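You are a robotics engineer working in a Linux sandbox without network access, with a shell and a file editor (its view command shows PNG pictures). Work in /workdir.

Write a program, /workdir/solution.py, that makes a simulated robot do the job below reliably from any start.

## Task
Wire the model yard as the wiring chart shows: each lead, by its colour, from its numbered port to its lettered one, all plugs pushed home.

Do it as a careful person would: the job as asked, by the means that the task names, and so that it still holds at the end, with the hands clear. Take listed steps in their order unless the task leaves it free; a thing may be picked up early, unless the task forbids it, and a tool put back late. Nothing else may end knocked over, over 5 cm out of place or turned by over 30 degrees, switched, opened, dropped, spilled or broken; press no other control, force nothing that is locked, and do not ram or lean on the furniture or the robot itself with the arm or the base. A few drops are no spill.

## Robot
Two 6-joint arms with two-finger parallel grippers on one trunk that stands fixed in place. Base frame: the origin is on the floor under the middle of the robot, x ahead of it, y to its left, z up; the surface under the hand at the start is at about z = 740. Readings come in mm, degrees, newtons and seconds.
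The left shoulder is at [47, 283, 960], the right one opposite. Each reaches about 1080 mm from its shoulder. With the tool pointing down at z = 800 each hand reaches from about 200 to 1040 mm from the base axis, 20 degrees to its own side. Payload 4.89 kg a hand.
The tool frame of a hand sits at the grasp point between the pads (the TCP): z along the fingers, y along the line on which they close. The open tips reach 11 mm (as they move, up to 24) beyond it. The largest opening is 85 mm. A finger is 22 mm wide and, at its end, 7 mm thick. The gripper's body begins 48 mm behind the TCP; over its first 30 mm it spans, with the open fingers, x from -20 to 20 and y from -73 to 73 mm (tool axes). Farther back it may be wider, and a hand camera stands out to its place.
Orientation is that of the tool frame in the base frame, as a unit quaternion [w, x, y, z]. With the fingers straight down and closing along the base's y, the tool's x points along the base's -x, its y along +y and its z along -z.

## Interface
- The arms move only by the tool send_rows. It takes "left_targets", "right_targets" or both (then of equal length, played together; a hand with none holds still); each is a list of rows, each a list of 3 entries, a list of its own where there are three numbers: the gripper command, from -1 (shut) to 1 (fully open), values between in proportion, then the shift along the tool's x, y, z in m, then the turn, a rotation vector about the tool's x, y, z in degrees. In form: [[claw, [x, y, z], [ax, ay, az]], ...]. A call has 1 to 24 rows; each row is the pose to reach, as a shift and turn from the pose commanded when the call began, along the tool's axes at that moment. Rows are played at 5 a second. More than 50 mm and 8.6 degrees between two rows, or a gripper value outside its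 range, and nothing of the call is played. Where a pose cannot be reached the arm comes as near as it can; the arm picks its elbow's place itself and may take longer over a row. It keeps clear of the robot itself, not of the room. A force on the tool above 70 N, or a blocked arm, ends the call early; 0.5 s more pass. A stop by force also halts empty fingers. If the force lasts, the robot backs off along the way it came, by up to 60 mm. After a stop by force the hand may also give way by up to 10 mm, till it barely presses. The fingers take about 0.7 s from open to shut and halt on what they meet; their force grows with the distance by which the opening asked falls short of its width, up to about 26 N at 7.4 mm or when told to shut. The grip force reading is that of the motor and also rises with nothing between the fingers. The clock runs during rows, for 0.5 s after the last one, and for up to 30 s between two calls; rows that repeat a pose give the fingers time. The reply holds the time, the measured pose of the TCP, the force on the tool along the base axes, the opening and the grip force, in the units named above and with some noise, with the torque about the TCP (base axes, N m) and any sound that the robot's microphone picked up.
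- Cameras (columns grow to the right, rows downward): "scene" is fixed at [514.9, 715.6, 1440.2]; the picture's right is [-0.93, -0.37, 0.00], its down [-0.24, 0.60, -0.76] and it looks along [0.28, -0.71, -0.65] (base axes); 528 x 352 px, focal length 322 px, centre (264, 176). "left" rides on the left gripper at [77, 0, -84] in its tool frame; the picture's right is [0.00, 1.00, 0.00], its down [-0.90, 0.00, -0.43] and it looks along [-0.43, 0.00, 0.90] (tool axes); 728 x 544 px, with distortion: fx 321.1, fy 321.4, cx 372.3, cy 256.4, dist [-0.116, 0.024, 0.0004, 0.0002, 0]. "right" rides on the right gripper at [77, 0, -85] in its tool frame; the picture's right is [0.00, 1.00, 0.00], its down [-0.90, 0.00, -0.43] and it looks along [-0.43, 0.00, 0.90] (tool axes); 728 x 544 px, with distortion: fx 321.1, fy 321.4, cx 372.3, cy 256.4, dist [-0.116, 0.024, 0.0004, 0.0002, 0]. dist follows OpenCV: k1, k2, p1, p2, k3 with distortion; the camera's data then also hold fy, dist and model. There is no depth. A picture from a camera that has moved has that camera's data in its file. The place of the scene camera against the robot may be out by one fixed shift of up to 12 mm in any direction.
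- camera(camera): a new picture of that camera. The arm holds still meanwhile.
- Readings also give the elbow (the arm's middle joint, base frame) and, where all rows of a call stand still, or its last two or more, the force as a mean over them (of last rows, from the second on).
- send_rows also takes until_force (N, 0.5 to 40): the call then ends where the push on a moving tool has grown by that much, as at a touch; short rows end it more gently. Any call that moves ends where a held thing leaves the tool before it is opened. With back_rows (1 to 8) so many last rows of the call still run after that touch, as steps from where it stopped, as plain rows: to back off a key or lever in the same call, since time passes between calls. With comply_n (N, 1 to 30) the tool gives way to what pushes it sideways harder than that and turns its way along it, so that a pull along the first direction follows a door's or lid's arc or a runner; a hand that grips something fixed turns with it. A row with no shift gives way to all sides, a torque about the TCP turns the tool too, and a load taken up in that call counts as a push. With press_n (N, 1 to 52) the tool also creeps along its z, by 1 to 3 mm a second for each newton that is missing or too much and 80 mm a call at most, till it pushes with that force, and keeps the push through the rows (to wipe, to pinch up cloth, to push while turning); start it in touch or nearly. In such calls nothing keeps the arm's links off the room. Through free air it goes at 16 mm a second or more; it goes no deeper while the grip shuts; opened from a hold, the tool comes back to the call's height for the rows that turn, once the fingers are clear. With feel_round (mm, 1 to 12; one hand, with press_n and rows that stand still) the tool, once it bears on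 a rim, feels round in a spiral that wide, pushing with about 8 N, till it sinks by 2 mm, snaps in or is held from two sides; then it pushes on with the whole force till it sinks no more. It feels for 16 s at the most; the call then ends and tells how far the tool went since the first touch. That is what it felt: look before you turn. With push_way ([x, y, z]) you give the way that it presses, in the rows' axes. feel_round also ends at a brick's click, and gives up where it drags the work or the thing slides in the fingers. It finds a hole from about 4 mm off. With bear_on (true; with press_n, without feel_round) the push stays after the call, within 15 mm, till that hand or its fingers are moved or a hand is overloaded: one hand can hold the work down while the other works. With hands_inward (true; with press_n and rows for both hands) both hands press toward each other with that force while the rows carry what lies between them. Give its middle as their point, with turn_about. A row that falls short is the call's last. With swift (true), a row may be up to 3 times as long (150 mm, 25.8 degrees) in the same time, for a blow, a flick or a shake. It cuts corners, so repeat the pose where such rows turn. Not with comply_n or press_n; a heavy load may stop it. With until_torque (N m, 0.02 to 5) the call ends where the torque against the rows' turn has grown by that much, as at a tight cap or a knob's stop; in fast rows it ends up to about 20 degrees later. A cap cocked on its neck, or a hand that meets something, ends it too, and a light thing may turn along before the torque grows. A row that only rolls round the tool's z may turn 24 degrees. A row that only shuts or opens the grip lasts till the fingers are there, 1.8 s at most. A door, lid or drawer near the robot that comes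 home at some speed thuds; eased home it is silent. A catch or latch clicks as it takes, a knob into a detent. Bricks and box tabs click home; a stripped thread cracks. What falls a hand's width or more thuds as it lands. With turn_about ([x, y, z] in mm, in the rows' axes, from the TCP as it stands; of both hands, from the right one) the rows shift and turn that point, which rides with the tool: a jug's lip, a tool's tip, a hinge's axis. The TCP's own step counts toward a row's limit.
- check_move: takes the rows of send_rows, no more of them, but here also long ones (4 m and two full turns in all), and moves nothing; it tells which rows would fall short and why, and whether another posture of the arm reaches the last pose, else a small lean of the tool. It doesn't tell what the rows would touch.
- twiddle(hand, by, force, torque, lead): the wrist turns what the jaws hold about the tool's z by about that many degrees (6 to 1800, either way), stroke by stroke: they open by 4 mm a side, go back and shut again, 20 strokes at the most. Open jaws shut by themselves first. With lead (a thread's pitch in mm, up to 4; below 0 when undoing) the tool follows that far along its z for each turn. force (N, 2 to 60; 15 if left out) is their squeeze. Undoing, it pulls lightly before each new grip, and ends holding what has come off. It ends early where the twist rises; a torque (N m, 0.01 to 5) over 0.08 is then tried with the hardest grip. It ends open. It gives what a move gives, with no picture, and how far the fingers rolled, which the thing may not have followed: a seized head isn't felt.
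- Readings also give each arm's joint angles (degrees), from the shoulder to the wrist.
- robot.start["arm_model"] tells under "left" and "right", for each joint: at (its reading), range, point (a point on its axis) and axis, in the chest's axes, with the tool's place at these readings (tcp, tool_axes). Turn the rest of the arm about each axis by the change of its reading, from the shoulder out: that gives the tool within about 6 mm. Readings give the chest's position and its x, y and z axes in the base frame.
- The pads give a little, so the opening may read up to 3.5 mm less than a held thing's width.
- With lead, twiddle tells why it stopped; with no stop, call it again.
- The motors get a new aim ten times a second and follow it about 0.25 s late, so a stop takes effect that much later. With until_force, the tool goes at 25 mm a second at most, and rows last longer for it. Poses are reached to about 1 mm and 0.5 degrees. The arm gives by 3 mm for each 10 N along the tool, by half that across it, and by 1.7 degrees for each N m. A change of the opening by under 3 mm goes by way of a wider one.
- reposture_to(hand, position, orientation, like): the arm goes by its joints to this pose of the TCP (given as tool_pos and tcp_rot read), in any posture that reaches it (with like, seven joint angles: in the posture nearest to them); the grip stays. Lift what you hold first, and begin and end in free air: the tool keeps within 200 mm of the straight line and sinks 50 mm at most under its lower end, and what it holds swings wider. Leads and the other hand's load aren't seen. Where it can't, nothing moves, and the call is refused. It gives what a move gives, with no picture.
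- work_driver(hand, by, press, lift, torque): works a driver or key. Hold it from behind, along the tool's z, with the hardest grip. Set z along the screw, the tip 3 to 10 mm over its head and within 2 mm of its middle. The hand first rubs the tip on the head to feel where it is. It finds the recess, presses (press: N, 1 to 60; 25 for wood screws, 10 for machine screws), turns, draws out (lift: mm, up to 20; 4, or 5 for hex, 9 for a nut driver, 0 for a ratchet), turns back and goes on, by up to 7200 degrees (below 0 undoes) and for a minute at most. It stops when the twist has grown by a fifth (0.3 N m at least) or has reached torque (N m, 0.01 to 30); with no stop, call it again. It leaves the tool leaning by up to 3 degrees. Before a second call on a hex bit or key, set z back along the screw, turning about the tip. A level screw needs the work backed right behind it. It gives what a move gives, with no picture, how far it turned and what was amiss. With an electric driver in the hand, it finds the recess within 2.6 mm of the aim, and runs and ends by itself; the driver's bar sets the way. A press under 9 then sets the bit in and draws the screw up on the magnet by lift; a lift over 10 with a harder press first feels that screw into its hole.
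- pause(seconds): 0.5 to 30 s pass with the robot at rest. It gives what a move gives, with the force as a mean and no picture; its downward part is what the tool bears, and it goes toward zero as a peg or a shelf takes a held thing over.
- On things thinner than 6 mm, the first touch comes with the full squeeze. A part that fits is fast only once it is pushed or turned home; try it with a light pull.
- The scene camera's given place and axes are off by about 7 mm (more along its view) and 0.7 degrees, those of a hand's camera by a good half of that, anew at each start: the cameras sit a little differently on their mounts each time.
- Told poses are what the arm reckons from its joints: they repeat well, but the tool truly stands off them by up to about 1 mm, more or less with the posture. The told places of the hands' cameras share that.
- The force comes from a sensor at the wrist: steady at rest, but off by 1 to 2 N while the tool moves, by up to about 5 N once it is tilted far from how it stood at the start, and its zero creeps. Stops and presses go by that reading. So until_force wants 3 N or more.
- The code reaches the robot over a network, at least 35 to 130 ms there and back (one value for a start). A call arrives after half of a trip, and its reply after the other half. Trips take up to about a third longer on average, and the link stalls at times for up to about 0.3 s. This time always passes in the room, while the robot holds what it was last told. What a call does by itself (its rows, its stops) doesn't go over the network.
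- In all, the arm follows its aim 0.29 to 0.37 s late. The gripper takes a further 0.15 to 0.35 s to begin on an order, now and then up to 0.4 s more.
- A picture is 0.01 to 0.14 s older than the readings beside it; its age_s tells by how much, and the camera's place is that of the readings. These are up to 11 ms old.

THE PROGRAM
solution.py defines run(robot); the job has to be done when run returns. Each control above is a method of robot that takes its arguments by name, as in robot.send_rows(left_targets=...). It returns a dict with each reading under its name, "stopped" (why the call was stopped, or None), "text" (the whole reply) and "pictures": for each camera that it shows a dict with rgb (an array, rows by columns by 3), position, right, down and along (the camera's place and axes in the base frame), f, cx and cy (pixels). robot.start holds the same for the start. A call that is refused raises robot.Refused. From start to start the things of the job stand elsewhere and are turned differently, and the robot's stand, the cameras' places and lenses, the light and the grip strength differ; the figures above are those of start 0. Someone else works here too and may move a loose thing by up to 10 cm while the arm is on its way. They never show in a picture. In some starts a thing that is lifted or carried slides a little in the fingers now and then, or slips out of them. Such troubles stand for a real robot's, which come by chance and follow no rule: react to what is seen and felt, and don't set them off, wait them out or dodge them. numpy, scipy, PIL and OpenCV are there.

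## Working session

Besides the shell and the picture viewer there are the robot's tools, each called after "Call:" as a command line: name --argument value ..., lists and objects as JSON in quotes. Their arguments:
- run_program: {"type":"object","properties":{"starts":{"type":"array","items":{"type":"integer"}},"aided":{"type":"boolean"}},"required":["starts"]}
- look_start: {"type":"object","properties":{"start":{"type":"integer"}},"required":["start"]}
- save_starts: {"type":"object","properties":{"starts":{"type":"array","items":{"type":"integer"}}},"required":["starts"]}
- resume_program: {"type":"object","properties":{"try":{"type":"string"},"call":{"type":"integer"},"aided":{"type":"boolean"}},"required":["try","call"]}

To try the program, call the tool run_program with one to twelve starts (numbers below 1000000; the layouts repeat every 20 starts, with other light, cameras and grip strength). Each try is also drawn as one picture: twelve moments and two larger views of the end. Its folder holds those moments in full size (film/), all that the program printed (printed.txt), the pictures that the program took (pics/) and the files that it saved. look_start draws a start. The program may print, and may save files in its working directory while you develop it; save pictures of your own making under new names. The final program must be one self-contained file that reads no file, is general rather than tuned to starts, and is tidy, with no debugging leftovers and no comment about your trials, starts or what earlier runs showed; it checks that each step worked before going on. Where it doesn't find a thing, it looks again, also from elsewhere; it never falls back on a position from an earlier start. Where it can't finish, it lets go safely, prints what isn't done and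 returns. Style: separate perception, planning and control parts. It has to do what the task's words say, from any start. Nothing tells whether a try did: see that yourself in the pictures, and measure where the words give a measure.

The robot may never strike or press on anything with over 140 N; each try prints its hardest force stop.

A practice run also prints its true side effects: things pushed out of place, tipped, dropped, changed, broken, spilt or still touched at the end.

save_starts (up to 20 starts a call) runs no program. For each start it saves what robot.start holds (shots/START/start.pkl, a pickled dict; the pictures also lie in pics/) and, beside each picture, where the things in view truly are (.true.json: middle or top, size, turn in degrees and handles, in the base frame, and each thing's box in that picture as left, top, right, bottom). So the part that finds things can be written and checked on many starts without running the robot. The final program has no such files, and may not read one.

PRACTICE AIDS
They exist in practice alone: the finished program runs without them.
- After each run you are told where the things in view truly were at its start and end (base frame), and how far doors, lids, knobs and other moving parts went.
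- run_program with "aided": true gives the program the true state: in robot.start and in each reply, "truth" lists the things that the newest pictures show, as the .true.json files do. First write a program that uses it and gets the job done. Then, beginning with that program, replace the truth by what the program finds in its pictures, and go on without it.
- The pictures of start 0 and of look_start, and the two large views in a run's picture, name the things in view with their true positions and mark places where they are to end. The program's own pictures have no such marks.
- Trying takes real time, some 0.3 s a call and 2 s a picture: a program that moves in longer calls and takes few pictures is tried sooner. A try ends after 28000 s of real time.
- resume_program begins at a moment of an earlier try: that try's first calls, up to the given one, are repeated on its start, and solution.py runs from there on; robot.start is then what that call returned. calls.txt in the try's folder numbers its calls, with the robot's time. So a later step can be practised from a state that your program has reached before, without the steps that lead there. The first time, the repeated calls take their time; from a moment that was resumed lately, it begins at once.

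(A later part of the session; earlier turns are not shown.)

```bash
cd /workdir && cat src/a_common.py src/b_camera.py src/c_ports.py
```

```text
"""Wires a model yard as its wall chart shows.

Lengths are in mm and angles in degrees, in the robot's base frame.
The file has four parts: perception, planning, control, and the job that joins them.
"""
from collections import Counter
from contextlib import contextmanager
from dataclasses import dataclass, replace
from functools import cached_property
from itertools import permutations, product

import cv2
import numpy as np
from scipy import ndimage
from scipy.optimize import least_squares, linear_sum_assignment
from scipy.spatial.transform import Rotation

AHEAD, LEFT, UP = np.eye(3)
TABLE_Z = 740.0

# The row of ports: each one's distance to the left of the middle of the control panel.
PORTS = {"A": 300, "B": 260, "C": 220, "D": 180,
         "1": 108, "2": 72, "3": 36, "4": 0, "5": -36, "6": -72, "7": -108,
         "E": -190, "F": -230, "G": -270}
PORT_HEIGHT = 33.0
RING_RADII = (3.2, 7.6)
BOX_MARGIN = 32.0      # from an outer port to the end of its box
YARD_GAP = 65.0        # from the face of the boxes back to the yard

# The leads. A plug is a square body with a pin in front and a tapering boot behind.
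HUES = {"red": (-25, 9), "orange": (9, 33), "yellow": (33, 72),
        "green": (95, 160), "blue": (200, 243), "purple": (243, 300)}
COLOURS = (*HUES, "white")
PLUG_WIDTH = 14.0
PLUG_LENGTH = 28.0
BOOT_LENGTH = 8.0


def unit(v):
    return np.asarray(v, float) / np.linalg.norm(v)


def wrap(angle):
    return (angle + 180.0) % 360.0 - 180.0


def turn(axis, angle):
    return cv2.Rodrigues(np.radians(angle) * axis)[0]


def heading(yaw):
    return np.array([np.cos(np.radians(yaw)), np.sin(np.radians(yaw)), 0.0])


def bearing(vector):
    return np.degrees(np.arctan2(vector[1], vector[0]))


def distance(a, b):
    """The distance between two points as seen from above."""
    return float(np.hypot(a[0] - b[0], a[1] - b[1]))


def first(candidates):
    """The first candidate that isn't None, or None."""
    return next(filter(None, candidates), None)


@dataclass(frozen=True)
class Pose:
    """A hand's pose: fingers down, their tips leaning towards the heading yaw, the camera behind them."""
    position: np.ndarray
    yaw: float = 0.0
    lean: float = 0.0
    roll: float = 0.0

    @cached_property
    def rotation(self):
        return turn(UP, self.yaw) @ turn(AHEAD, self.roll) @ turn(LEFT, 180 - self.lean)

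    @property
    def angles(self):
        return np.array([self.yaw, self.lean, self.roll])

    def shifted(self, step):
        return replace(self, position=self.position + step)

    def at_height(self, z):
        return self.shifted((z - self.position[2]) * UP)

    def towards(self, other, share):
        return Pose(self.position + share * (other.position - self.position),
                    *(self.angles + share * (other.angles - self.angles)))


# ======================================================================================
# Perception
# ======================================================================================

class View:
    """A picture with its camera. mount corrects the told camera pose (shift, rotation vector)."""

    def __init__(self, picture, mount=np.zeros(6)):
        self.picture = picture
        self.rgb = picture["rgb"]
        u, _, vt = np.linalg.svd(np.array([picture[k] for k in ("right", "down", "along")], float).T)
        told = u @ vt
        self.centre = np.asarray(picture["position"], float) + told @ mount[:3]
        self.axes = told @ Rotation.from_rotvec(mount[3:], degrees=True).as_matrix()
        self.matrix = np.array([[picture["f"], 0, picture["cx"]],
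                                [0, picture.get("fy", picture["f"]), picture["cy"]], [0, 0, 1.0]])
        self.dist = np.asarray(picture.get("dist", np.zeros(5)), float)

    def project(self, points):
        q = (np.asarray(points, float) - self.centre) @ self.axes
        depth = np.maximum(q[..., 2], 1e-3)
        x, y = q[..., 0] / depth, q[..., 1] / depth
        r2 = np.minimum(x * x + y * y, 4.0)
        k1, k2, p1, p2, k3 = self.dist
        gain = 1 + r2 * (k1 + r2 * (k2 + r2 * k3))
        u = x * gain + 2 * p1 * x * y + p2 * (r2 + 2 * x * x)
        v = y * gain + p1 * (r2 + 2 * y * y) + 2 * p2 * x * y
        return np.stack([self.matrix[0, 0] * u + self.matrix[0, 2],
                         self.matrix[1, 1] * v + self.matrix[1, 2]], -1)

    def rays(self, pixels):
        flat = np.asarray(pixels, float).reshape(-1, 1, 2)
        criteria = (cv2.TERM_CRITERIA_COUNT, 20, 0)
        xy = cv2.undistortPointsIter(flat, self.matrix, self.dist, None, None, criteria).reshape(-1, 2)
        return np.c_[xy, np.ones(len(xy))] @ self.axes.T

    def on_plane(self, pixels, origin, normal):
        rays = self.rays(pixels)
        return self.centre + rays * ((origin - self.centre) @ normal / (rays @ normal))[:, None]

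    def sample(self, image, points):
        """Values of an image that is aligned with the picture at a 2-D array of points."""
        return sample_pixels(image, self.project(points))

    def grey(self):
        return self.rgb.astype(np.float32).mean(2)


def sample_pixels(image, pixels):
    pixels = np.clip(pixels, -10, 5000).astype(np.float32)
    return cv2.remap(image, pixels, None, cv2.INTER_LINEAR, borderMode=cv2.BORDER_CONSTANT)


def plane_grid(origin, row_axis, rows, column_axis, columns):
    return origin + np.multiply.outer(rows, row_axis)[:, None] + np.multiply.outer(columns, column_axis)[None]


# ---- the ports ------------------------------------------------------------------------

@dataclass
class Row:
    """The common face of the three boxes: origin at the middle port, yaw the way in."""
    origin: np.ndarray
    yaw: float

    @property
    def inward(self):
        return heading(self.yaw)

    @property
    def left(self):
        return heading(self.yaw + 90)

    @property
    def table(self):
        return self.origin[2] - PORT_HEIGHT

    def point(self, out, along, height=0.0):
        """The point so far out from the face, to the left of the middle and above the table."""
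        return self.origin - out * self.inward + along * self.left + (height - PORT_HEIGHT) * UP

    def port(self, name):
        return self.point(0, PORTS[name], PORT_HEIGHT)

    def out(self, points):
        return (self.origin - points) @ self.inward

    def along(self, points):
        return (points - self.origin) @ self.left


def ring_evidence(view, xs, ys):
    """How much each place at the height of the ports looks like a light ring round a hole."""
    image = np.log(cv2.GaussianBlur(view.grey(), (0, 0), 0.5) + 20)
    grid = plane_grid((TABLE_Z + PORT_HEIGHT) * UP, heading(0), xs, heading(90), ys)
    middle = view.project(grid)
    sideways, upward = view.project(grid + heading(90)) - middle, view.project(grid + UP) - middle

    def circle(radius):
        return np.array([sample_pixels(image, middle + radius * (np.cos(a) * sideways + np.sin(a) * upward))
                         for a in np.arange(10) * np.pi / 5])

    ring = circle(np.mean(RING_RADII))
    contrast = np.minimum((ring - circle(RING_RADII[1] + 2.5)).min(0),
                          2 * (ring.min(0) - sample_pixels(image, middle)))
    return np.clip(contrast / 0.25, 0, 1)


def find_row(views):
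    """The rough place of the row of ports, or None if too few rings are seen."""
    xs, ys = np.arange(560.0, 1060.0), np.arange(-560.0, 580.0)
    evidence = np.max([ring_evidence(view, xs, ys) for view in views], axis=0)
    evidence = cv2.GaussianBlur(cv2.dilate(evidence, np.ones((15, 15))), (0, 0), 2.5)
    best_score, best = 0.0, None
    for yaw in np.arange(-15, 15.1, 0.75):
        total = sum(ndimage.shift(evidence, -np.round(offset * heading(yaw + 90)[:2]), order=0)
                    for offset in PORTS.values())
        i, j = np.unravel_index(total.argmax(), total.shape)
        if total[i, j] > best_score:
            best_score, best = total[i, j], Row(np.array([xs[i], ys[j], TABLE_Z + PORT_HEIGHT]), yaw)
    return best if best_score > 8.5 else None


def ring_pixel(view, row, guess, reach, likeness=0.85):
    """The pixel of the middle of the ring within reach of the guess; None if it isn't seen whole."""
    step, half = 0.4, RING_RADII[1] + 3
    count = int(half / step)
    radius = np.hypot(*np.mgrid[-count:count + 1, -count:count + 1]) * step
    template = ((radius > RING_RADII[0]) & (radius < RING_RADII[1])).astype(np.float32)
    template = cv2.GaussianBlur(template, (0, 0), 0.6 / step)
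    span = np.arange(-count - int(reach / step), count + int(reach / step) + 1) * step
    patch = view.sample(view.grey(), plane_grid(guess, UP, span, row.left, span))
    score = cv2.matchTemplate(patch, template, cv2.TM_CCOEFF_NORMED)
    i, j = np.unravel_index(score.argmax(), score.shape)
    if score[i, j] < likeness or not (0 < i < len(score) - 1 and 0 < j < len(score) - 1):
        return None

    def peak(a, b, c):
        return 0.5 * (a - c) / (a - 2 * b + c)

    rise = span[i + count] + step * peak(*score[i - 1:i + 2, j])
    shift = span[j + count] + step * peak(*score[i, j - 1:j + 2])
    return view.project(guess + rise * UP + shift * row.left)


def calibrate(pictures, row):
    """Fits a hand camera's mount and the row to the rings in pictures from several sides.

    Returns the mount, the row and the misfit in pixels.
    """
    start = np.r_[np.zeros(6), row.origin, row.yaw]
    spread = np.r_[[5.0] * 3, [1.0] * 3, [30.0] * 3, 10.0]
    values, misfit = start, np.inf
    for reach, likeness in ((17, 0.75), (9, 0.8), (3, 0.88)):
        row = Row(values[6:9], values[9])
        seen = []
        for picture in pictures:
            view = View(picture, values[:6])
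            found = {name: ring_pixel(view, row, row.port(name), reach, likeness) for name in PORTS
                     if unit(row.port(name) - view.centre) @ row.inward > 0.45}
            found = {name: pixel for name, pixel in found.items() if pixel is not None}
            if found:
                seen.append((picture, list(found), np.array(list(found.values()))))
        if not seen:
            return values[:6], row, np.inf

        def errors(v):
            fitted = Row(v[6:9], v[9])
            return np.concatenate([(View(picture, v[:6]).project([fitted.port(n) for n in names]) - pixels).ravel()
                                   for picture, names, pixels in seen])

        values = least_squares(lambda v: np.r_[errors(v) / 0.4, (v - start) / spread], values, loss="soft_l1").x
        misfit = 1.48 * np.median(np.abs(errors(values))) if len(seen) >= 5 else np.inf
    return values[:6], Row(values[6:9], values[9]), misfit
```

```bash
cd /workdir && cat src/h_plan.py
```

```text
# ======================================================================================
# Planning
# ======================================================================================

FINGER_REACH = 23.7    # how far the nearly shut fingertips reach beyond the tool's centre point
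PLUG_LEAN = 10.0
STANDOFF = 31.0        # how far from its seat a plug is well clear of the boxes
CARRY_HEIGHT = 100.0   # of a hand that carries a plug over the table and the wired leads
HANG = 470.0           # the height of a hand at which the lead that it holds by a plug just touches the table
HEADROOM = 45.0        # how much higher a hanging lead is carried
LEAD_LENGTH = 470.0    # from the middle of one plug to that of the other
LANE_LENGTH = 430.0    # the same for a lead that is laid out nearly straight
LOOP_REACH = 215.0     # how far from the boxes a wired lead lies


class Workspace:
    """What an arm can reach."""
    STRETCH, SIDE_OFFSET, WRIST_OFFSET, HAND_LENGTH = 817.0, 127.0, 100.0, 242.0
    WRIST_RANGE, SHOULDER_ROOM = 166.0, 288.0

    def __init__(self, start, side):
        self.sign = 1 if side == "left" else -1
        self.shoulders = {name: np.add(start["chest position"], start["arm_model"][name]["point"][0])
                          for name in ("left", "right")}
        self.shoulder = self.shoulders[side]

    def wrist(self, pose):
        return pose.position - self.HAND_LENGTH * pose.rotation[:, 2]

    def slack(self, pose):
        """How much of the arm's length is left over."""
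        arm = self.wrist(pose) - self.shoulder
        ahead = np.sqrt(max(arm[0] ** 2 + arm[1] ** 2 - self.SIDE_OFFSET ** 2, 0))
        return self.STRETCH - np.hypot(ahead - self.WRIST_OFFSET, arm[2])

    def middle_yaw(self, pose):
        """The yaw that the hand has in this place with the wrist in the middle of its range."""
        arm = self.wrist(pose) - self.shoulder
        return bearing(arm) + self.sign * np.degrees(np.arcsin(min(self.SIDE_OFFSET / np.hypot(*arm[:2]), 1)))

    def reaches(self, *poses):
        return all(self.slack(pose) > 22 and abs(pose.yaw - self.middle_yaw(pose)) < self.WRIST_RANGE + 5
                   and all(distance(self.wrist(pose), s) > self.SHOULDER_ROOM for s in self.shoulders.values())
                   for pose in poses)

    def eased(self, pose):
        """The pose with its yaw cut to the range of the wrist."""
        middle = self.middle_yaw(pose)
        return replace(pose, yaw=np.clip(pose.yaw, middle - self.WRIST_RANGE, middle + self.WRIST_RANGE))

    def unwound(self, pose):
        """The same pose, or nearly, with its yaw counted within the range of the wrist."""
        middle = self.middle_yaw(pose)
        return self.eased(replace(pose, yaw=middle + wrap(pose.yaw - middle)))

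    def nearest(self, pose):
        """The pose, drawn in as far as is needed to reach it."""
        handy = replace(pose, position=np.r_[self.shoulder[:2] + (420, -120 * self.sign), pose.position[2]])
        return next((p for p in (self.eased(pose.towards(handy, share)) for share in np.linspace(0, 1, 21))
                     if self.reaches(p)), handy)


def plug_grip(centre, yaw):
    """The hand that holds a plug by its body, the fingertips a little short of the plug's underside."""
    return Pose(centre - 5.8 * heading(yaw) + 21.5 * UP, yaw, PLUG_LEAN)


def seat_grip(row, port):
    """The hand that holds a plug which is home in a port; a held plug hangs a little low."""
    return plug_grip(row.port(port) - PLUG_LENGTH / 2 * row.inward + 1.3 * UP, row.yaw)


def port_approach(row, port):
    return seat_grip(row, port).shifted(-STANDOFF * row.inward).at_height(row.table + CARRY_HEIGHT)


def cord_grip(point, yaw):
    """The hand whose fingertips stand on the table on both sides of a cord."""
    return Pose(point + FINGER_REACH * UP, yaw)


def close_look(grip):
    """The hand whose camera looks nearly straight down on what is to be gripped."""
    return Pose(grip.position + 33 * heading(grip.yaw) + 102 * UP, grip.yaw)


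def laying(touchdown, end):
    """Stations that lower a hanging lead and lay it out, nearly taut all the while, behind the hand."""
    drop, run = (touchdown.position - end.position) * UP, (end.position - touchdown.position) * (1, 1, 0)
    return [replace(touchdown.towards(end, 1 - np.cos(a)), position=touchdown.position + np.sin(a) * run + (np.cos(a) - 1) * drop)
            for a in np.radians(np.arange(0, 91, 15))]


def covered(table, layer, centre, yaw, ahead, aside):
    return table.patch(layer, centre, yaw, np.arange(*ahead), np.arange(*aside)).sum()


def plug_is_clear(table, plug):
    """Whether the fingers would take hold of this plug alone."""
    place = plug.centre, plug.yaw
    own = table.evidence[plug.colour]
    return (covered(table, table.scenery, *place, (-22, 18), (-55, 56)) < 20
            and covered(table, table.clutter(plug.colour), *place, (-18, 15), (-20, 21)) < 25
            and covered(table, own, *place, (-14, 10), (15, 22)) < 25
            and covered(table, own, *place, (-14, 10), (-21, -14)) < 25)


def clear_cord(table, colour):
    """The places, with their headings, where the fingers would take hold of this cord alone."""
    clutter, own = table.clutter(colour), table.evidence[colour]
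    scenery = table.scenery.astype(np.float32)
    return [place for place in table.cord(colour)
            if covered(table, scenery, *place, (-16, 17), (-30, 31)) < 20
            and covered(table, clutter, *place, (-14, 15), (-15, 16)) < 8
            and covered(table, own, *place, (-12, 13), (10, 17)) < 12
            and covered(table, own, *place, (-12, 13), (-16, -9)) < 12]


@dataclass
class Step:
    """Take a lead by a plug or by its cord, lift it, and bring it to a port or lay it down elsewhere.

    source is the port that the plug has to be drawn out of first, if any.
    """
    side: str
    colour: str
    plug: Plug | None
    grip: Pose
    lift: list[Pose]
    arrival: Pose
    lay: list[Pose]
    port: str | None
    cost: float
    source: str | None = None

    @property
    def stations(self):
        return [*self.lift, self.arrival, *self.lay]


class Memory:
    """What has been done and tried so far."""

    def __init__(self):
        self.filled = {}
        self.moves = Counter()
        self.failures = []

    def failed_at(self, colour, point):
        return sum(c == colour and distance(p, point) < 14 for c, p in self.failures)


class Planner:
    """Chooses the next step from a map of the table.

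    Leads that slide over each other get tangled, so each is lifted clear by one plug, the uppermost first,
    and leads that are woven into each other are parted before all else. A wired lead loops over the table
    in front of its ports; the loose leads that lie there are first parked in lanes at the back.
    Costs count roughly in extra steps.
    """
    STARTED_COST, WOVEN_COST, BURYING_COST, BURIED_COST = -20.0, -10.0, 5.0, 10.0

    def __init__(self, table, wiring, workspaces, memory):
        self.table, self.row, self.wiring = table, table.row, wiring
        self.workspaces, self.memory = workspaces, memory
        self.open_ports = {colour: sorted(set(ports) - set(memory.filled), key=PORTS.get)
                           for colour, ports in wiring.items() if set(ports) - set(memory.filled)}
        self.loose = [colour for colour, ports in self.open_ports.items() if len(ports) == 2]
        self.plugs = {colour: table.plugs(colour)[:len(ports)] for colour, ports in self.open_ports.items()}
        self.free_plugs = {colour: [plug for plug in plugs if plug_is_clear(table, plug)
                                    and memory.failed_at(colour, plug.centre) < 2]
                           for colour, plugs in self.plugs.items()}
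        self.points = {colour: table.points(colour) for colour in self.open_ports}
        self.parkings = {}

    def next_step(self):
        plans = [plan for plan in map(self.plan, self.open_ports) if plan]
        return min(plans, key=lambda plan: plan[0])[1] if plans else None

    def plan(self, colour):
        """The cost of getting a lead wired, and the first step to that end; None if there is no way."""
        moves = self.memory.moves[colour]
        if colour not in self.loose:
            pinned = self.table.covering[colour] and not moves
            step = (self.last_plug(colour) or (moves < 2 and self.passing_on(colour))
                    or (pinned and self.freeing(colour)) or self.unplugging(colour))
            return step and (step.cost + self.STARTED_COST, step)
        on_top = self.uppermost(colour) == colour
        if on_top and moves < 3 and all(plug.burial for plug in self.free_plugs[colour]) and self.parking(colour):
            return self.parking(colour).cost + self.WOVEN_COST, self.parking(colour)
        plan = self.first_plug(colour)
        if plan:
            return plan
        step = self.parking(colour) or self.freeing(colour)
        return step and (step.cost + (1.5 if on_top else self.BURIED_COST), step)

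    def uppermost(self, colour):
        """The loose lead that has to be lifted first on the way to this one."""
        def depth(lead):
            burial = min((plug.burial for plug in self.free_plugs[lead]), default=2.0)
            return burial and burial + 0.1 * self.memory.moves[lead]

        top = min([colour, *(other for other in self.table.covering[colour] if other in self.loose)], key=depth)
        return colour if top == colour else self.uppermost(top)

    def sockets(self, colour):
        return [port for port in self.wiring[colour] if port in self.memory.filled]

    def on_table(self, out, along):
        """The middle of a plug that lies there."""
        return self.row.point(out, along, PLUG_WIDTH / 2)

    def room_for(self, colour):
        return self.table.room(self.table.clutter(colour) > 0.5)

    # -- making steps

    def with_arm(self, colour, plug, grip, peel, lay, port, cost):
        """The step with the arm that reaches all of it best, if any does."""
        steps = []
        for side, workspace in self.workspaces.items():
            start = workspace.unwound(grip)
            poses = [start, start.shifted(45 * UP), *lay] + ([seat_grip(self.row, port)] if port else [])
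            if workspace.reaches(*poses):
                lift = [poses[1], *(workspace.nearest(replace(start, position=point)) for point in peel)]
                arrival = workspace.nearest(lay[0].at_height(peel[-1][2]))
                step = Step(side, colour, plug, start, lift, arrival, lay, port, cost)
                steps.append((min(map(workspace.slack, poses)), step))
        return max(steps, key=lambda choice: choice[0])[1] if steps else None

    def hop(self, plug, end, port, cost):
        """The step that carries a plug low over the table, while its lead stays down."""
        peel = [np.r_[plug.centre[:2], self.row.table + CARRY_HEIGHT]]
        return self.with_arm(plug.colour, plug, plug_grip(plug.centre, plug.yaw), peel, [end], port, cost)

    def flight(self, plug, landing, end, port, cost):
        """The step that peels a lead off the table by a plug and sets its other plug down on the landing."""
        points = self.points[plug.colour]
        middle = points.mean(0) if len(points) else plug.centre
        tail = next((other.centre for other in self.plugs[plug.colour] if other is not plug), middle)
        peel = [np.r_[point[:2], self.row.table + height]
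                for point, height in ((middle, HANG / 2), (tail, HANG - 20), (tail, HANG + HEADROOM))]
        touchdown = Pose(np.r_[landing[:2], self.row.table + HANG], bearing(end.position - landing), PLUG_LEAN)
        grip = plug_grip(plug.centre, plug.yaw)
        return self.with_arm(plug.colour, plug, grip, peel, laying(touchdown, end), port, cost)

    def wrong_way(self, plug, to_left):
        """The cost of making this plug a lead's left or right end, against the bend that its cord has kept."""
        others = [other for other in self.plugs[plug.colour] if other is not plug]
        if not others or not len(self.points[plug.colour]):
            return 0.5
        bulge = np.cross(others[0].centre - plug.centre, self.points[plug.colour].mean(0) - plug.centre)[2]
        return 0.0 if (bulge < 0) == to_left else 2.0

    def within_reach(self, centre, yaw, port):
        """Whether one arm could take a plug that lay like this and bring it to the port."""
        grip, seat = plug_grip(centre, yaw), seat_grip(self.row, port)
        return any(workspace.reaches(grip, seat) for workspace in self.workspaces.values())

    # -- wiring

    def landings(self, colour):
        """The ways to start on a lead: the cost, the first port, where the other plug lands, the leads in the way."""
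        fixed = [self.table.pieces[other] > 0 for other in COLOURS if other not in self.loose]
        room = self.table.room(np.max([self.table.fixtures, *fixed], axis=0))
        for (port, other_port), reach, angle in product(permutations(self.open_ports[colour]),
                                                        (340, 375, 410), range(15, 56, 5)):
            way = np.sign(PORTS[other_port] - PORTS[port])
            landing = self.on_table(0, PORTS[port]) + reach * heading(self.row.yaw + way * (180 - angle))
            cost = (abs(angle - 40) / 100 + (410 - reach) / 400 + np.interp(room([landing])[0], (30, 75), (3, 0))
                    + (not self.within_reach(landing, self.row.yaw + way * (172 - angle), other_port)))
            yield cost, port, landing, self.in_the_way(colour, port, landing)

    def in_the_way(self, colour, port, landing):
        """The other loose leads that this one would come to lie on, and those that lie on them."""
        corners = [self.row.port(name) for name in self.wiring[colour]]
        corners += [self.row.point(LOOP_REACH, PORTS[port]), *(landing + 30 * heading(a) for a in range(0, 360, 90))]
        outline = cv2.convexHull(np.array(corners, np.float32)[:, :2].copy())
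        leads = {other for other in self.loose if other != colour and 1 < sum(
            cv2.pointPolygonTest(outline, point, True) > -20 for point in self.points[other][::3, :2].tolist())}
        return sorted(leads | set(map(self.uppermost, leads)))

    def first_plug(self, colour):
        """The cheapest way to start on a lead: its cost, and the step itself or one that clears the way."""
        options = []
        for (cost, port, landing, blockers), plug in product(self.landings(colour), self.free_plugs[colour]):
            clearing = [step for step in map(self.parking, blockers) if step and step.cost < self.BURYING_COST]
            cost += (self.wrong_way(plug, port == self.open_ports[colour][1])
                     + (plug.burial and self.BURIED_COST + 5 * plug.burial)
                     + sum(step.cost for step in clearing) + self.BURYING_COST * (len(blockers) - len(clearing)))
            options.append((cost, plug, landing, port, clearing))
        for cost, plug, landing, port, clearing in sorted(options, key=lambda option: option[0]):
            step = self.flight(plug, landing, port_approach(self.row, port), port, cost)
            if step:
                ready = [other for other in clearing if self.uppermost(other.colour) == other.colour]
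                return cost, min(ready, key=lambda other: other.cost, default=step)
        return None

    def last_plug(self, colour):
        port, = self.open_ports[colour]
        return first(self.hop(plug, port_approach(self.row, port), port, 0.0) for plug in self.free_plugs[colour])

    def passing_on(self, colour):
        """The step that lays a half-wired lead's loose plug down so that the arm which reaches its port can take it."""
        port, = self.open_ports[colour]
        socket, = map(self.row.port, self.sockets(colour))
        way, room = np.sign(PORTS[port] - self.row.along(socket)), self.room_for(colour)
        spots = [(self.on_table(0, self.row.along(socket)) + reach * heading(self.row.yaw + way * (180 - angle)),
                  self.row.yaw + way * (150 - angle)) for angle, reach in product(range(45, 14, -10), (370, 330))]
        return first(self.hop(plug, plug_grip(spot + 20 * UP, yaw), None, 1.0)
                     for plug, (spot, yaw) in product(self.free_plugs[colour], spots)
                     if room([spot])[0] > 35 and self.within_reach(spot, yaw, port))

    # -- making room

    def parking(self, colour):
        if colour not in self.parkings:
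            self.parkings[colour] = self.into_lane(colour, self.free_plugs[colour])
        return self.parkings[colour]

    def unplugging(self, colour):
        """The step that starts afresh on a half-wired lead whose other plug can't be taken."""
        port, = self.sockets(colour)
        drawn = Plug(colour, self.row.port(port) - (STANDOFF + PLUG_LENGTH / 2) * self.row.inward, self.row.yaw)
        step = self.into_lane(colour, [drawn])
        return step and replace(step, source=port)

    def into_lane(self, colour, plugs):
        """The step that lays a lead out in a lane at the back of the table, by one of these plugs."""
        room, options = self.room_for(colour), []
        sag = np.outer(np.interp(np.abs(np.linspace(-1, 1, 21)), (0, 0.4, 1), (90, 30, 0)), -self.row.inward)
        for plug, way in product(plugs, (1, -1)):
            plug_cost = (1 + 1.5 * self.memory.moves[colour] + self.wrong_way(plug, way > 0) / 2
                         + 10 * (plug.burial - min(other.burial for other in plugs)))
            for out, along in product(range(455, 270, -15), range(-240, 241, 30)):
                landing, head = (self.on_table(out, along + end * way * LANE_LENGTH / 2) for end in (-1, 1))
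                gaps = room(np.linspace(landing, head, len(sag)) + sag)
                cost = (plug_cost + np.interp(gaps[[0, -1]], (25, 60), (1.5, 0)).sum() + 3 * np.mean(gaps < 22)
                        + (455 - out) / 150 + abs(along) / 600)
                options.append((cost, plug, landing, plug_grip(head + 20 * UP, self.row.yaw + 90 * way)))
        return first(self.flight(plug, landing, end, None, cost)
                     for cost, plug, landing, end in sorted(options, key=lambda option: option[0])
                     if self.can_start_from(colour, landing, end.position))

    def can_start_from(self, colour, *ends):
        """Whether the arm on the side of a lead's ports reaches that end of a lane."""
        workspace = self.workspaces["left" if sum(PORTS[port] for port in self.wiring[colour]) > 0 else "right"]
        end = max(ends, key=lambda point: workspace.sign * self.row.along(point))
        return workspace.reaches(plug_grip(end, self.row.yaw + 90 * workspace.sign))

    def cord_holds(self, colour):
        """Ways to take a lead by its cord: the cost, the grip, the end that will dangle, what holds the other end."""
        places = [place for place in clear_cord(self.table, colour) if not self.memory.failed_at(colour, place[0])]
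        if not places:
            return
        sockets, middle = [self.row.port(port) for port in self.sockets(colour)], self.points[colour].mean(0)
        for plug in self.plugs[colour]:
            behind = [(point, yaw) for point, yaw in places if 45 < distance(point, plug.centre) < 170
                      and abs(wrap(bearing(plug.centre - point) - plug.yaw)) < 50]
            if behind:
                point, yaw = min(behind, key=lambda place: abs(distance(place[0], plug.centre) - 65))
                others = [other.centre for other in self.plugs[colour] if other is not plug]
                yield 2.0, point, yaw, plug.centre, [*sockets, *others, middle][0]
        anchor = [*sockets, self.on_table(0, self.row.along(middle))][0]
        point, yaw = max(places, key=lambda place: distance(place[0], anchor))
        yield 4.0, point, yaw, point + 150 * unit((point - anchor) * (1, 1, 0)), anchor

    def freeing(self, colour):
        """The step that takes a lead by its cord and lays a plug down where the fingers can get at it."""
        room, options = self.room_for(colour), []
        for (cost, point, yaw, tip, anchor), out, along in product(self.cord_holds(colour),
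                                                                   range(250, 441, 25), range(-350, 351, 25)):
            landing, length = self.on_table(out, along), distance(point, tip)
            span = distance(landing, anchor)
            strained = self.sockets(colour) and np.hypot(span, length + 60) > LEAD_LENGTH - 30 - length
            if length + 130 < span < 390 and not strained:
                yaw += 180 * (heading(yaw) @ (tip - point) > 0)
                inward = bearing(anchor - landing)
                head = landing + (length + 10) * heading(inward)
                cost += (1.5 * self.memory.moves[colour] + np.interp(room([landing, head]), (25, 70), (2, 0)).sum()
                         + abs(wrap(inward - yaw)) / 200 + distance(point, head) / 500 + length / 200)
                options.append((cost, point, yaw, landing, head, inward, length))
        for option, flip in product(sorted(options, key=lambda option: option[0]), (0, 180)):
            cost, point, yaw, landing, head, inward, length = option
            height = self.row.table + FINGER_REACH + length + PLUG_LENGTH / 2
            lay = laying(Pose(np.r_[landing[:2], height], wrap(inward + flip)),
                         cord_grip(np.r_[head[:2], self.row.table + 12], wrap(inward + flip)))
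            peel = [np.r_[point[:2], height + HEADROOM]]
            step = self.with_arm(colour, None, cord_grip(point, yaw + flip), peel, lay, None, cost)
            if step and abs(step.grip.yaw - step.arrival.yaw) <= 180:
                return step
        return None
```

```bash
cd /workdir && cat src/d_chart.py src/e_leads.py
```

```text
# ---- colours --------------------------------------------------------------------------

def ramp(values, low, high):
    return np.clip((values - low) / (high - low), 0, 1)


def disc(diameter):
    size = int(diameter) | 1
    return cv2.getStructuringElement(cv2.MORPH_ELLIPSE, (size, size))


def balanced(rgb):
    """The picture, its squeezed highlights stretched, divided by the dull colour of its background."""
    image = rgb.astype(np.float32)
    image = cv2.GaussianBlur(image * (1 + 0.2 * ramp(image, 150, 255) ** 2 + 0.15 * ramp(image, 244, 255)), (0, 0), 0.5)
    pixels = image[::4, ::4].reshape(-1, 3)
    dull = pixels[(pixels.min(1) > 0.6 * pixels.max(1)) & (pixels.min(1) > 35)]
    if len(dull) < 100:
        return image / 128
    return image / (np.median(dull / dull.mean(1, keepdims=True), axis=0) * np.median(dull)).astype(np.float32)


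def standing_out(strength, faint, plain):
    """1 where the strength is over half that of the strongest place near by, unless that is faint."""
    peak = cv2.dilate(strength, disc(11))
    return ramp(strength / (peak + 1e-6), 0.3, 0.65) * ramp(peak, faint, plain)


def hue_evidence(image):
    """For each colour but white, how surely each pixel of a balanced image shows it (0 to 1)."""
    hue, saturation, value = cv2.split(cv2.cvtColor(image, cv2.COLOR_RGB2HSV))
    chroma = saturation * value * ramp(saturation, 0.12, 0.22) * (1 - ramp(image.min(2), 0.95, 1.1))
    vivid = standing_out(chroma, 0.14, 0.24)
    return {name: vivid * (np.abs(wrap(hue - (low + high) / 2)) <= (high - low) / 2)
            for name, (low, high) in HUES.items()}


# ---- the chart ------------------------------------------------------------------------

def glyph(ink):
    """The biggest bright mark of a patch at a standard size, as a unit vector."""
    level = ramp(ink, np.median(ink), np.percentile(ink, 98) + 1e-3).astype(np.float32)
    marks, count = ndimage.label(level > 0.45, np.ones((3, 3)))
    if count == 0:
        return np.zeros(24 * 24)
    mark = marks == 1 + np.argmax(np.bincount(marks.ravel())[1:])
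    rows, columns = np.nonzero(mark)
    span = np.linspace(-0.65, 0.65, 24) * (np.ptp(rows) + 1)
    grid = np.meshgrid(span + (columns.min() + columns.max()) / 2, span + (rows.min() + rows.max()) / 2)
    shape = sample_pixels(level * cv2.dilate(mark.astype(np.uint8), disc(5)), np.stack(grid, -1))
    shape = cv2.GaussianBlur(shape, (0, 0), 0.8).ravel()
    return (shape - shape.mean()) / (np.linalg.norm(shape - shape.mean()) + 1e-9)


def port_label(view, row, name):
    """The glyph that is printed over a port."""
    rise, shift = np.arange(38.0, 10.0, -0.4), np.arange(15.0, -15.0, -0.4)
    return glyph(view.sample(view.grey(), plane_grid(row.port(name), UP, rise, row.left, shift)))


def colour_bars(image):
    """The (column, line, width) of each coloured bar in an upright picture of the chart."""
    bars = {}
    for name, evidence in hue_evidence(image).items():
        mask = cv2.morphologyEx((evidence > 0.5).astype(np.uint8), cv2.MORPH_CLOSE, np.ones((1, 151)))
        for x, y, width, height, area in sorted(cv2.connectedComponentsWithStats(mask)[2][1:], key=lambda s: s[4]):
            if width > 60 and 4.5 < width / height < 11 and area > 0.65 * width * height:
                bars[name] = (x + width / 2, y + height / 2, width)
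    return bars


def read_chart(view, row, labels):
    """Each colour's (numbered port, lettered port), or None if the chart can't be read.

    The glyphs beside the chart's bars are matched with the labels over the ports.
    """
    wall = plane_grid(row.point(-200, 0), UP, np.arange(520, 0, -0.6), row.left, np.arange(360, -360, -0.6))
    image = view.sample(balanced(view.rgb), wall)
    bars = colour_bars(image)
    if len(bars) < len(HUES):
        return None
    columns, lines, widths = np.array(list(bars.values())).T
    width, pitch = np.median(widths), np.median(np.diff(np.sort(lines)))
    ink = -image.mean(2)

    def match(places, side, names):
        marks = [glyph(cv2.getRectSubPix(ink, (int(0.25 * width), int(1.1 * pitch)), (x + side * width, y)))
                 for x, y in places]
        likeness = np.array(marks) @ np.array([labels[name] for name in names]).T
        chosen = linear_sum_assignment(-likeness)
        return [names[k] for k in chosen[1]], likeness[chosen].min()

    best_likeness, wiring = 0.7, None
    for line in np.r_[lines + pitch, lines.min() - pitch]:
        if np.abs(lines - line).min() > 0.6 * pitch:
            places = [*zip(columns, lines), (np.median(columns), line)]
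            numbers, number_likeness = match(places, -0.67, [name for name in PORTS if name.isdigit()])
            letters, letter_likeness = match(places, 0.66, [name for name in PORTS if name.isalpha()])
            if min(number_likeness, letter_likeness) > best_likeness:
                best_likeness = min(number_likeness, letter_likeness)
                wiring = dict(zip([*bars, "white"], zip(numbers, letters)))
    return wiring


# ---- the leads ------------------------------------------------------------------------

@dataclass
class Plug:
    """A loose plug: the middle of its body and the heading of its pin.

    burial is the share of its lead that lies beyond the first place where another lead crosses over it.
    """
    colour: str
    centre: np.ndarray
    yaw: float
    likeness: float = 1.0
    burial: float = 0.0


def local_mean(image, chosen, sigma):
    """The mean colour of the chosen cells round each cell."""
    layers = np.dstack([image, np.ones_like(image[..., 0])]) * chosen[..., None]
    small = cv2.resize(layers, None, fx=0.25, fy=0.25, interpolation=cv2.INTER_AREA)
    small = cv2.GaussianBlur(small, (0, 0), sigma / 4) + 1e-3
    return cv2.resize(small[..., :3] / small[..., 3:], chosen.shape[::-1])


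def against_table(image, allowed):
    """A balanced image divided by the colour that the bare table has round each cell."""
    bare = allowed & (image.min(2) > 0.7 * image.max(2)) & (image.min(2) > 0.3)
    for sigma in (20, 14, 12):
        relative = image / local_mean(image, bare, sigma)
        bare &= (relative.min(2) > 0.8) & (relative.max(2) < 1.15)
    return relative


def colour_evidence(image):
    evidence = hue_evidence(image)
    grey = image.min(2)
    evidence["white"] = standing_out((grey - 1) * (grey > 0.6 * image.max(2)), 0.17, 0.27)
    return evidence


def lead_pieces(evidence, hidden):
    """The pieces into which whatever lies across a lead cuts it, numbered. Specks and far-off things are left out."""
    blobs, _ = ndimage.label(evidence > 0.5, np.ones((3, 3)))
    lead = (blobs > 0) & (np.bincount(blobs.ravel())[blobs] > 140)
    groups, _ = ndimage.label(cv2.dilate(lead.astype(np.uint8), np.ones((121, 121))))
    lead &= groups == np.bincount(groups[lead], minlength=1).argmax()
    return ndimage.label(lead | hidden, np.ones((3, 3)))[0] * lead


def plug_template():
    ahead, aside = np.abs(np.mgrid[-32:27, -14:15]).astype(float)
    ahead[:32] *= -1
    half_width = np.interp(ahead, np.array([-BOOT_LENGTH - 1, -BOOT_LENGTH, -1, 0]) - PLUG_LENGTH / 2,
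                           [2.5, 3.5, 5, PLUG_WIDTH / 2 + 1])
    shape = (aside <= half_width) & (ahead <= PLUG_LENGTH / 2 + 1)
    return cv2.GaussianBlur(shape.astype(np.float32), (0, 0), 1.0)


class TableMap:
    """The table from above, a cell a mm. Lines run out from the face of the boxes, columns to the left."""

    def __init__(self, views, row, filled=(), outs=(-90, 520), alongs=(-590, 590), height=5.0):
        self.row = row
        self.outs, self.alongs = np.arange(*outs, dtype=float), np.arange(*alongs, dtype=float)
        self.grid = plane_grid(row.point(0, 0, height), -row.inward, self.outs, row.left, self.alongs)
        nearest = np.argmin([np.linalg.norm(self.grid - view.centre, axis=-1) for view in views], axis=0)
        self.image = np.zeros(self.grid.shape, np.float32)
        self.boxes = ((self.outs[:, None] < 6) & (self.alongs > min(PORTS.values()) - BOX_MARGIN)
                      & (self.alongs < max(PORTS.values()) + BOX_MARGIN)) | (self.outs[:, None] < -YARD_GAP)
        for k, view in enumerate(views):
            image = against_table(view.sample(balanced(view.rgb), self.grid), ~self.boxes)
            self.image[nearest == k] = image[nearest == k]
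        self.evidence = colour_evidence(self.image)
        self.scenery = self.boxes | self.bulky_things()
        self.fixtures = self.scenery.copy()
        for port in filled:
            self.fixtures |= (self.outs[:, None] < 42) & (np.abs(self.alongs - PORTS[port]) < 26)
        for evidence in self.evidence.values():
            evidence[self.fixtures] = 0

    @classmethod
    def round_point(cls, view, row, filled, point, reach=100):
        out, along = row.out(point), row.along(point)
        return cls([view], row, filled, (out - reach, out + reach), (along - reach, along + reach))

    def bulky_things(self):
        """Where coloured things stand that are far too wide for a lead."""
        vivid = (sum(self.evidence[colour] for colour in HUES) > 0.15) & ~self.boxes
        wide = cv2.morphologyEx(vivid.astype(np.uint8), cv2.MORPH_OPEN, disc(31))
        bulky = np.zeros(vivid.shape, np.uint8)
        for outline in cv2.findContours(cv2.dilate(wide, disc(81)), cv2.RETR_EXTERNAL, cv2.CHAIN_APPROX_SIMPLE)[0]:
            cv2.fillConvexPoly(bulky, cv2.convexHull(outline), 1)
        return cv2.erode(bulky, disc(69)) > 0

    def clutter(self, colour):
        """Where anything is but the lead of this colour."""
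        return np.max([self.fixtures] + [self.evidence[other] for other in COLOURS if other != colour], axis=0)

    @cached_property
    def pieces(self):
        hidden = ndimage.binary_dilation(self.scenery | (self.image.max(2) == 0), iterations=6, border_value=1)
        return {colour: lead_pieces(evidence, hidden) for colour, evidence in self.evidence.items()}

    def points(self, colour):
        """A sample of the places that a lead covers."""
        return self.grid[::4, ::4][self.pieces[colour][::4, ::4] > 0]

    @cached_property
    def covering(self):
        """For each lead, the others that lie across it: they touch more than one of its pieces."""
        near = {colour: cv2.dilate((pieces > 0).astype(np.uint8), disc(13)) > 0 for colour, pieces in self.pieces.items()}
        return {colour: [other for other in COLOURS if other != colour and len(set(pieces[near[other]]) - {0}) > 1]
                for colour, pieces in self.pieces.items()}

    def burial(self, plug):
        pieces = self.pieces[plug.colour]
        column, line = np.round(self.cell(plug.centre)).astype(int)
        own = pieces[max(line - 5, 0):line + 6, max(column - 5, 0):column + 6].max(initial=0)
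        return float(np.mean(pieces[pieces > 0] != own)) if self.covering[plug.colour] else 0.0

    def cord(self, colour):
        """Points on the middle of a cord, each with the cord's heading there."""
        mask = self.pieces[colour] > 0
        depth = cv2.GaussianBlur(cv2.distanceTransform(mask.astype(np.uint8), cv2.DIST_L2, 5), (0, 0), 1.0)
        cells = np.argwhere(mask)
        found, taken = [], np.zeros(mask.shape, np.uint8)
        for i, j in np.argwhere(mask & (depth > 0.85 * cv2.dilate(depth, disc(5))) & (depth < 5.5)):
            if not taken[i, j]:
                cv2.circle(taken, (int(j), int(i)), 4, 1, -1)
                near = cells[np.abs(cells - (i, j)).max(1) <= 14]
                near = self.grid[tuple(near[np.hypot(*(near - (i, j)).T) <= 14].T)]
                spreads, axes = np.linalg.eigh(np.cov(near[:, :2].T))
                offset = near.mean(0) - self.grid[i, j]
                if spreads[1] > 6 * spreads[0] and np.linalg.norm(offset) < 3.5:
                    across = np.r_[axes[:, 0], 0]
                    point = self.grid[i, j] + (offset @ across) * across
                    found.append((np.r_[point[:2], self.row.table], bearing(axes[:, 1])))
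        return found

    def room(self, obstacles):
        """A function that tells how far points are from the nearest obstacle."""
        gaps = cv2.distanceTransform((~obstacles).astype(np.uint8), cv2.DIST_L2, 5)
        return lambda points: sample_pixels(gaps, self.cell(np.asarray(points))[None])[0]

    def cell(self, points):
        """The (column, line) of points."""
        return np.stack([self.row.along(points) - self.alongs[0], self.row.out(points) - self.outs[0]], -1)

    def patch(self, layer, centre, yaw, ahead, aside):
        """A layer's values at so many mm ahead of and beside a point, as seen along a heading."""
        points = plane_grid(centre, heading(yaw), np.asarray(ahead), heading(yaw + 90), np.asarray(aside))
        return sample_pixels(layer.astype(np.float32, copy=False), self.cell(points))

    def holds(self, port, colour):
        """Whether a plug of this colour stands in a port; for a map at the height of the ports."""
        body = self.patch(self.evidence[colour], self.row.port(port), self.row.yaw, np.arange(-26, -8), np.arange(-4, 5))
        return body.mean() > 0.4

    def fit_plug(self, colour, guess, yaws, reach):
        template, best = plug_template(), None
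        ahead, aside = np.arange(-32 - reach, 27 + reach), np.arange(-14 - reach, 15 + reach)
        for yaw in yaws:
            patch = self.patch(self.evidence[colour], guess, yaw, ahead, aside)
            _, likeness, _, (j, i) = cv2.minMaxLoc(cv2.matchTemplate(patch, template, cv2.TM_CCOEFF_NORMED))
            if best is None or likeness > best.likeness:
                centre = guess + (i - reach) * heading(yaw) + (j - reach) * heading(yaw + 90)
                best = Plug(colour, centre, wrap(yaw), likeness)
        return best

    def plugs(self, colour):
        """The plugs of a colour that show, the surest first."""
        mass = cv2.GaussianBlur(self.evidence[colour], (0, 0), 5.0)
        peaks = np.argwhere((mass == cv2.dilate(mass, disc(13))) & (mass > 0.5))
        found = []
        for i, j in sorted(peaks, key=lambda p: -mass[tuple(p)])[:8]:
            rough = self.fit_plug(colour, self.grid[i, j], np.arange(0, 360, 10), 9)
            found.append(self.fit_plug(colour, rough.centre, rough.yaw + np.arange(-8, 9, 2), 2))
        plugs = []
        for plug in sorted(found, key=lambda p: -p.likeness):
            if plug.likeness > 0.72 and all(np.linalg.norm(plug.centre - p.centre) > PLUG_WIDTH for p in plugs):
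                plug.centre[2] = self.row.table + PLUG_WIDTH / 2
                plug.burial = self.burial(plug)
                plugs.append(plug)
        return plugs
```

```bash
cd /workdir && cat src/m_control.py src/n_skills.py
```

```text
# ======================================================================================
# Control
# ======================================================================================

class Setback(Exception):
    """A step didn't go as planned."""


class Arm:
    """One arm with its gripper and camera."""
    ROWS_PER_CALL, ROWS_PER_SECOND, TURN_PER_ROW = 24, 5, 8.0
    FULL_OPENING = 85.0

    def __init__(self, robot, side):
        self.robot, self.side = robot, side
        self.sign = 1 if side == "left" else -1
        self.workspace = Workspace(robot.start, side)
        self.reply = robot.start
        self.opening = self.FULL_OPENING
        self.mount = np.zeros(6)
        self.row = None
        self.sounds = []
        self.aim = Pose(self.position)
        self.aim = self.measured()

    def reading(self, name):
        return np.asarray(self.reply[f"{self.side}_{name}"], float)

    @property
    def position(self):
        return self.reading("tool_pos")

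    @property
    def width(self):
        return float(self.reading("width"))

    def measured(self):
        rotation = Rotation.from_quat(np.roll(self.reading("tcp_rot"), -1)).as_matrix() @ np.diag([-1.0, 1.0, -1.0])
        yaw, roll, tilt = Rotation.from_matrix(rotation).as_euler("ZXY", degrees=True)
        return Pose(self.position, self.aim.yaw + wrap(yaw - self.aim.yaw), -tilt, roll)

    def mirrored(self, step):
        """A step of the left arm as this arm takes it."""
        return step * (1, self.sign, 1)

    def look(self):
        return View(self.robot.camera(camera=self.side)["pictures"][self.side], self.mount)

    def take(self, reply):
        self.reply = reply
        for line in reply["text"].splitlines():
            if line.startswith("heard:"):
                self.sounds += line.replace(",", " ").split()[1:]

    def play(self, poses, **options):
        """Plays poses as rows. Returns why they were stopped, or None."""
        claw = float(np.clip(2 * self.opening / self.FULL_OPENING - 1, -1, 1))
        for k in range(0, len(poses), self.ROWS_PER_CALL):
            chunk, start = poses[k:k + self.ROWS_PER_CALL], self.aim
            axes = start.rotation.T
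            rows = [[claw, (axes @ (pose.position - start.position) / 1000).tolist(),
                     Rotation.from_matrix(axes @ pose.rotation).as_rotvec(degrees=True).tolist()] for pose in chunk]
            try:
                self.take(self.robot.send_rows(**{f"{self.side}_targets": rows}, **options))
            except self.robot.Refused as refusal:
                raise Setback(f"a move of the {self.side} arm was refused: {refusal}") from refusal
            self.aim = chunk[-1]
            stop = self.reply["stopped"]
            if stop:
                passed = [a.towards(b, s) for a, b in zip([start] + chunk, chunk) for s in np.linspace(0, 1, 21)]
                on_line = min(passed, key=lambda pose: np.linalg.norm(pose.position - self.position))
                self.aim = on_line if "on the row's line" in stop else self.measured()
                return stop
        return None

    def path(self, stations, speed):
        """Rows that lead through the stations, starting and ending gently."""
        stations = [self.aim, *stations]
        ends = np.cumsum([0] + [max(np.linalg.norm(b.position - a.position) * self.ROWS_PER_SECOND / speed,
                                    np.abs(b.angles - a.angles).sum() / self.TURN_PER_ROW, 1e-3)
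                                for a, b in zip(stations, stations[1:])])
        steps = np.ones(int(ends[-1]) + (2 if ends[-1] > 1 else 1))
        steps[[0, -1]] = 0.5
        poses = []
        for place in np.interp(np.cumsum(steps) / steps.sum() * ends[-1], ends, np.arange(len(stations))):
            k = min(int(place), len(stations) - 2)
            poses.append(stations[k].towards(stations[k + 1], place - k))
        return poses

    def move(self, *stations, speed=230.0, rest=0):
        """Goes through the stations; rest adds so many rows at a standstill."""
        stop = self.play(self.path(stations, speed) + [stations[-1]] * rest)
        if stop or np.linalg.norm(self.position - self.aim.position) > 12:
            self.settle()
            raise Setback(f"the {self.side} arm didn't get through: {stop or 'it fell short'}")

    def settle(self):
        """Lets the arm come to rest in free air and reckons from where it stands."""
        self.take(self.robot.pause(seconds=0.5))
        self.aim = self.measured()

    def place(self, *stations, speed=230.0):
        """Like move, but ends right on the last station, which must be in free air."""
        self.move(*stations, speed=speed, rest=2)
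        goal, reached = stations[-1], self.measured()
        if np.linalg.norm(reached.position - goal.position) > 0.7 or np.abs(reached.angles - goal.angles).max() > 0.6:
            self.settle()
            self.move(goal, speed=60, rest=1)

    def feel(self, *stations, force, speed=25.0):
        """Goes through the stations until the push has grown by the force. Returns whether it did."""
        return self.play(self.path(stations, speed), until_force=force) is not None

    def grip(self, opening):
        self.opening = opening
        self.play([self.aim] * 3)


class Hand(Arm):
    """What an arm does with plugs and cords."""
    PLUG_OPENING, CORD_OPENING = 26.0, 18.0

    def over(self, pose, height):
        return pose.at_height(self.row.table + height)

    def holds_plug(self):
        """Whether the fingers are as far apart as a plug's faces or edges, so that nothing else is caught."""
        return abs(self.width - PLUG_WIDTH) < 1.5 or abs(self.width - np.sqrt(2) * PLUG_WIDTH) < 0.8

    def go_home(self, along=270.0, sidestep=np.zeros(3)):
        """Rises, opens and goes to where the camera overlooks this side of the table."""
        if self.aim.position[2] < self.row.table + 120:
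            self.move(self.over(self.aim, 130))
        home = Pose(self.row.point(280, self.sign * along, 460) + self.mirrored(sidestep), self.row.yaw)
        if self.opening < self.FULL_OPENING or np.linalg.norm(home.position - self.aim.position) > 5:
            self.opening = self.FULL_OPENING
            self.move(home, rest=1)

    def look_at_ports(self, sidestep):
        self.move(Pose(self.row.point(10, self.sign * 150, 200) + self.mirrored(sidestep), self.row.yaw), rest=2)
        return TableMap([self.look()], self.row, outs=(0, 150), alongs=(-340, 340), height=PORT_HEIGHT + 3)

    def look_closely(self, grip, filled):
        self.move(self.workspace.nearest(close_look(grip)), rest=2)
        return TableMap.round_point(self.look(), self.row, filled, grip.position)

    def pick_plug(self, expected, planned, filled):
        self.opening = self.PLUG_OPENING
        table = self.look_closely(planned, filled)
        plug = min(table.plugs(expected.colour), key=lambda p: distance(p.centre, expected.centre), default=None)
        if plug is None or distance(plug.centre, expected.centre) > 20 or abs(wrap(plug.yaw - expected.yaw)) > 25:
            raise Setback(f"the {expected.colour} plug is not where it was")
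        if not plug_is_clear(table, plug):
            raise Setback(f"the {plug.colour} plug is hemmed in")
        grip = self.workspace.eased(plug_grip(plug.centre, planned.yaw + wrap(plug.yaw - planned.yaw)))
        self.place(grip.shifted(50 * UP), grip.shifted(16 * UP))
        if self.feel(grip, force=8):
            raise Setback(f"the fingers met something beside the {plug.colour} plug")
        self.grip(0)
        if not self.holds_plug():
            raise Setback(f"the fingers closed to {self.width} mm on the {plug.colour} plug")

    def pick_cord(self, colour, planned, filled):
        self.opening = self.CORD_OPENING
        table = self.look_closely(planned, filled)
        place = min(clear_cord(table, colour), key=lambda p: distance(p[0], planned.position), default=None)
        if place is None or distance(place[0], planned.position) > 20:
            raise Setback(f"the {colour} cord can't be taken where it was")
        grip = self.workspace.eased(cord_grip(place[0], planned.yaw + wrap(2 * (place[1] - planned.yaw)) / 2))
        self.place(grip.shifted(40 * UP), grip.shifted(8 * UP))
        self.feel(grip.shifted(-4 * UP), force=4, speed=10)
        self.move(self.aim.at_height(self.position[2] + 0.7))
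        self.grip(0)
        if not 0.7 < self.width < 5.5:
            raise Setback(f"the fingers closed to {self.width} mm on the {colour} cord")

    def carry(self, step):
        """Lifts what is held and brings it over to where it is to be laid, lets it swing out and lays it."""
        self.move(*step.lift, speed=140)
        self.move(step.arrival, speed=150, rest=6 if step.lay[1:] else 0)
        self.move(*step.lay, speed=140)

    def push_home(self, port):
        """Brings the held plug down to a port and pushes it in until it snaps."""
        inward = self.row.inward
        seat = seat_grip(self.row, port)
        ready = seat.shifted(-16 * inward)
        self.place(port_approach(self.row, port), ready.shifted(15 * UP), ready, speed=120)
        for rise in (0, 3, -3, 6, -6, 9):
            if rise:
                self.place(ready.at_height(self.aim.position[2]), ready.shifted(rise * UP), speed=40)
            if not self.holds_plug():
                raise Setback(f"the plug for port {port} has slipped")
            snaps = self.sounds.count("snap")
            for depth in (6, 12):
                blocked = self.feel(seat.shifted(depth * inward + rise * UP), force=20, speed=15)
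                if self.sounds.count("snap") > snaps:
                    return
                if blocked:
                    break
        self.move(self.aim.shifted(-25 * inward), speed=40)
        raise Setback(f"the plug doesn't go into port {port}")

    def take_seated(self, port):
        """Takes hold of the plug in a port."""
        seat = seat_grip(self.row, port)
        self.opening = self.PLUG_OPENING - 2
        self.place(self.over(seat, CARRY_HEIGHT + 10), seat.shifted(18 * UP))
        if self.feel(seat, force=8):
            raise Setback(f"the fingers met something beside port {port}")
        self.grip(0)

    def press_again(self, port):
        """Makes sure that the plug in a port is right home. Returns whether there is one."""
        self.take_seated(port)
        found = self.width > PLUG_WIDTH - 2
        if found:
            self.feel(self.aim.shifted(12 * self.row.inward), force=14, speed=15)
        self.let_go()
        return found

    def unplug(self, port):
        self.take_seated(port)
        if not self.holds_plug():
            raise Setback(f"the fingers closed to {self.width} mm on the plug in port {port}")
        self.move(self.aim.shifted(-STANDOFF * self.row.inward), speed=40)

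    def set_down(self):
        """Lowers what is held until it, or the fingertips, meet the table."""
        self.feel(self.over(self.aim, FINGER_REACH + 4), force=5)

    def let_go(self):
        self.grip(min(self.width + 12, self.PLUG_OPENING - 2))
        self.move(self.aim.shifted(60 * UP - 10 * heading(self.aim.yaw)), speed=120)

    def back_out(self, step):
        """After a setback: takes what is still held back the way that it came, and lets go."""
        try:
            if self.opening == 0 and self.width > 0.7 and self.position[2] > self.row.table + 40:
                gaps = [np.linalg.norm(station.position - self.position) for station in step.stations]
                self.move(*step.stations[np.argmin(gaps)::-1], speed=140)
                self.set_down()
        finally:
            self.grip(self.PLUG_OPENING)
```

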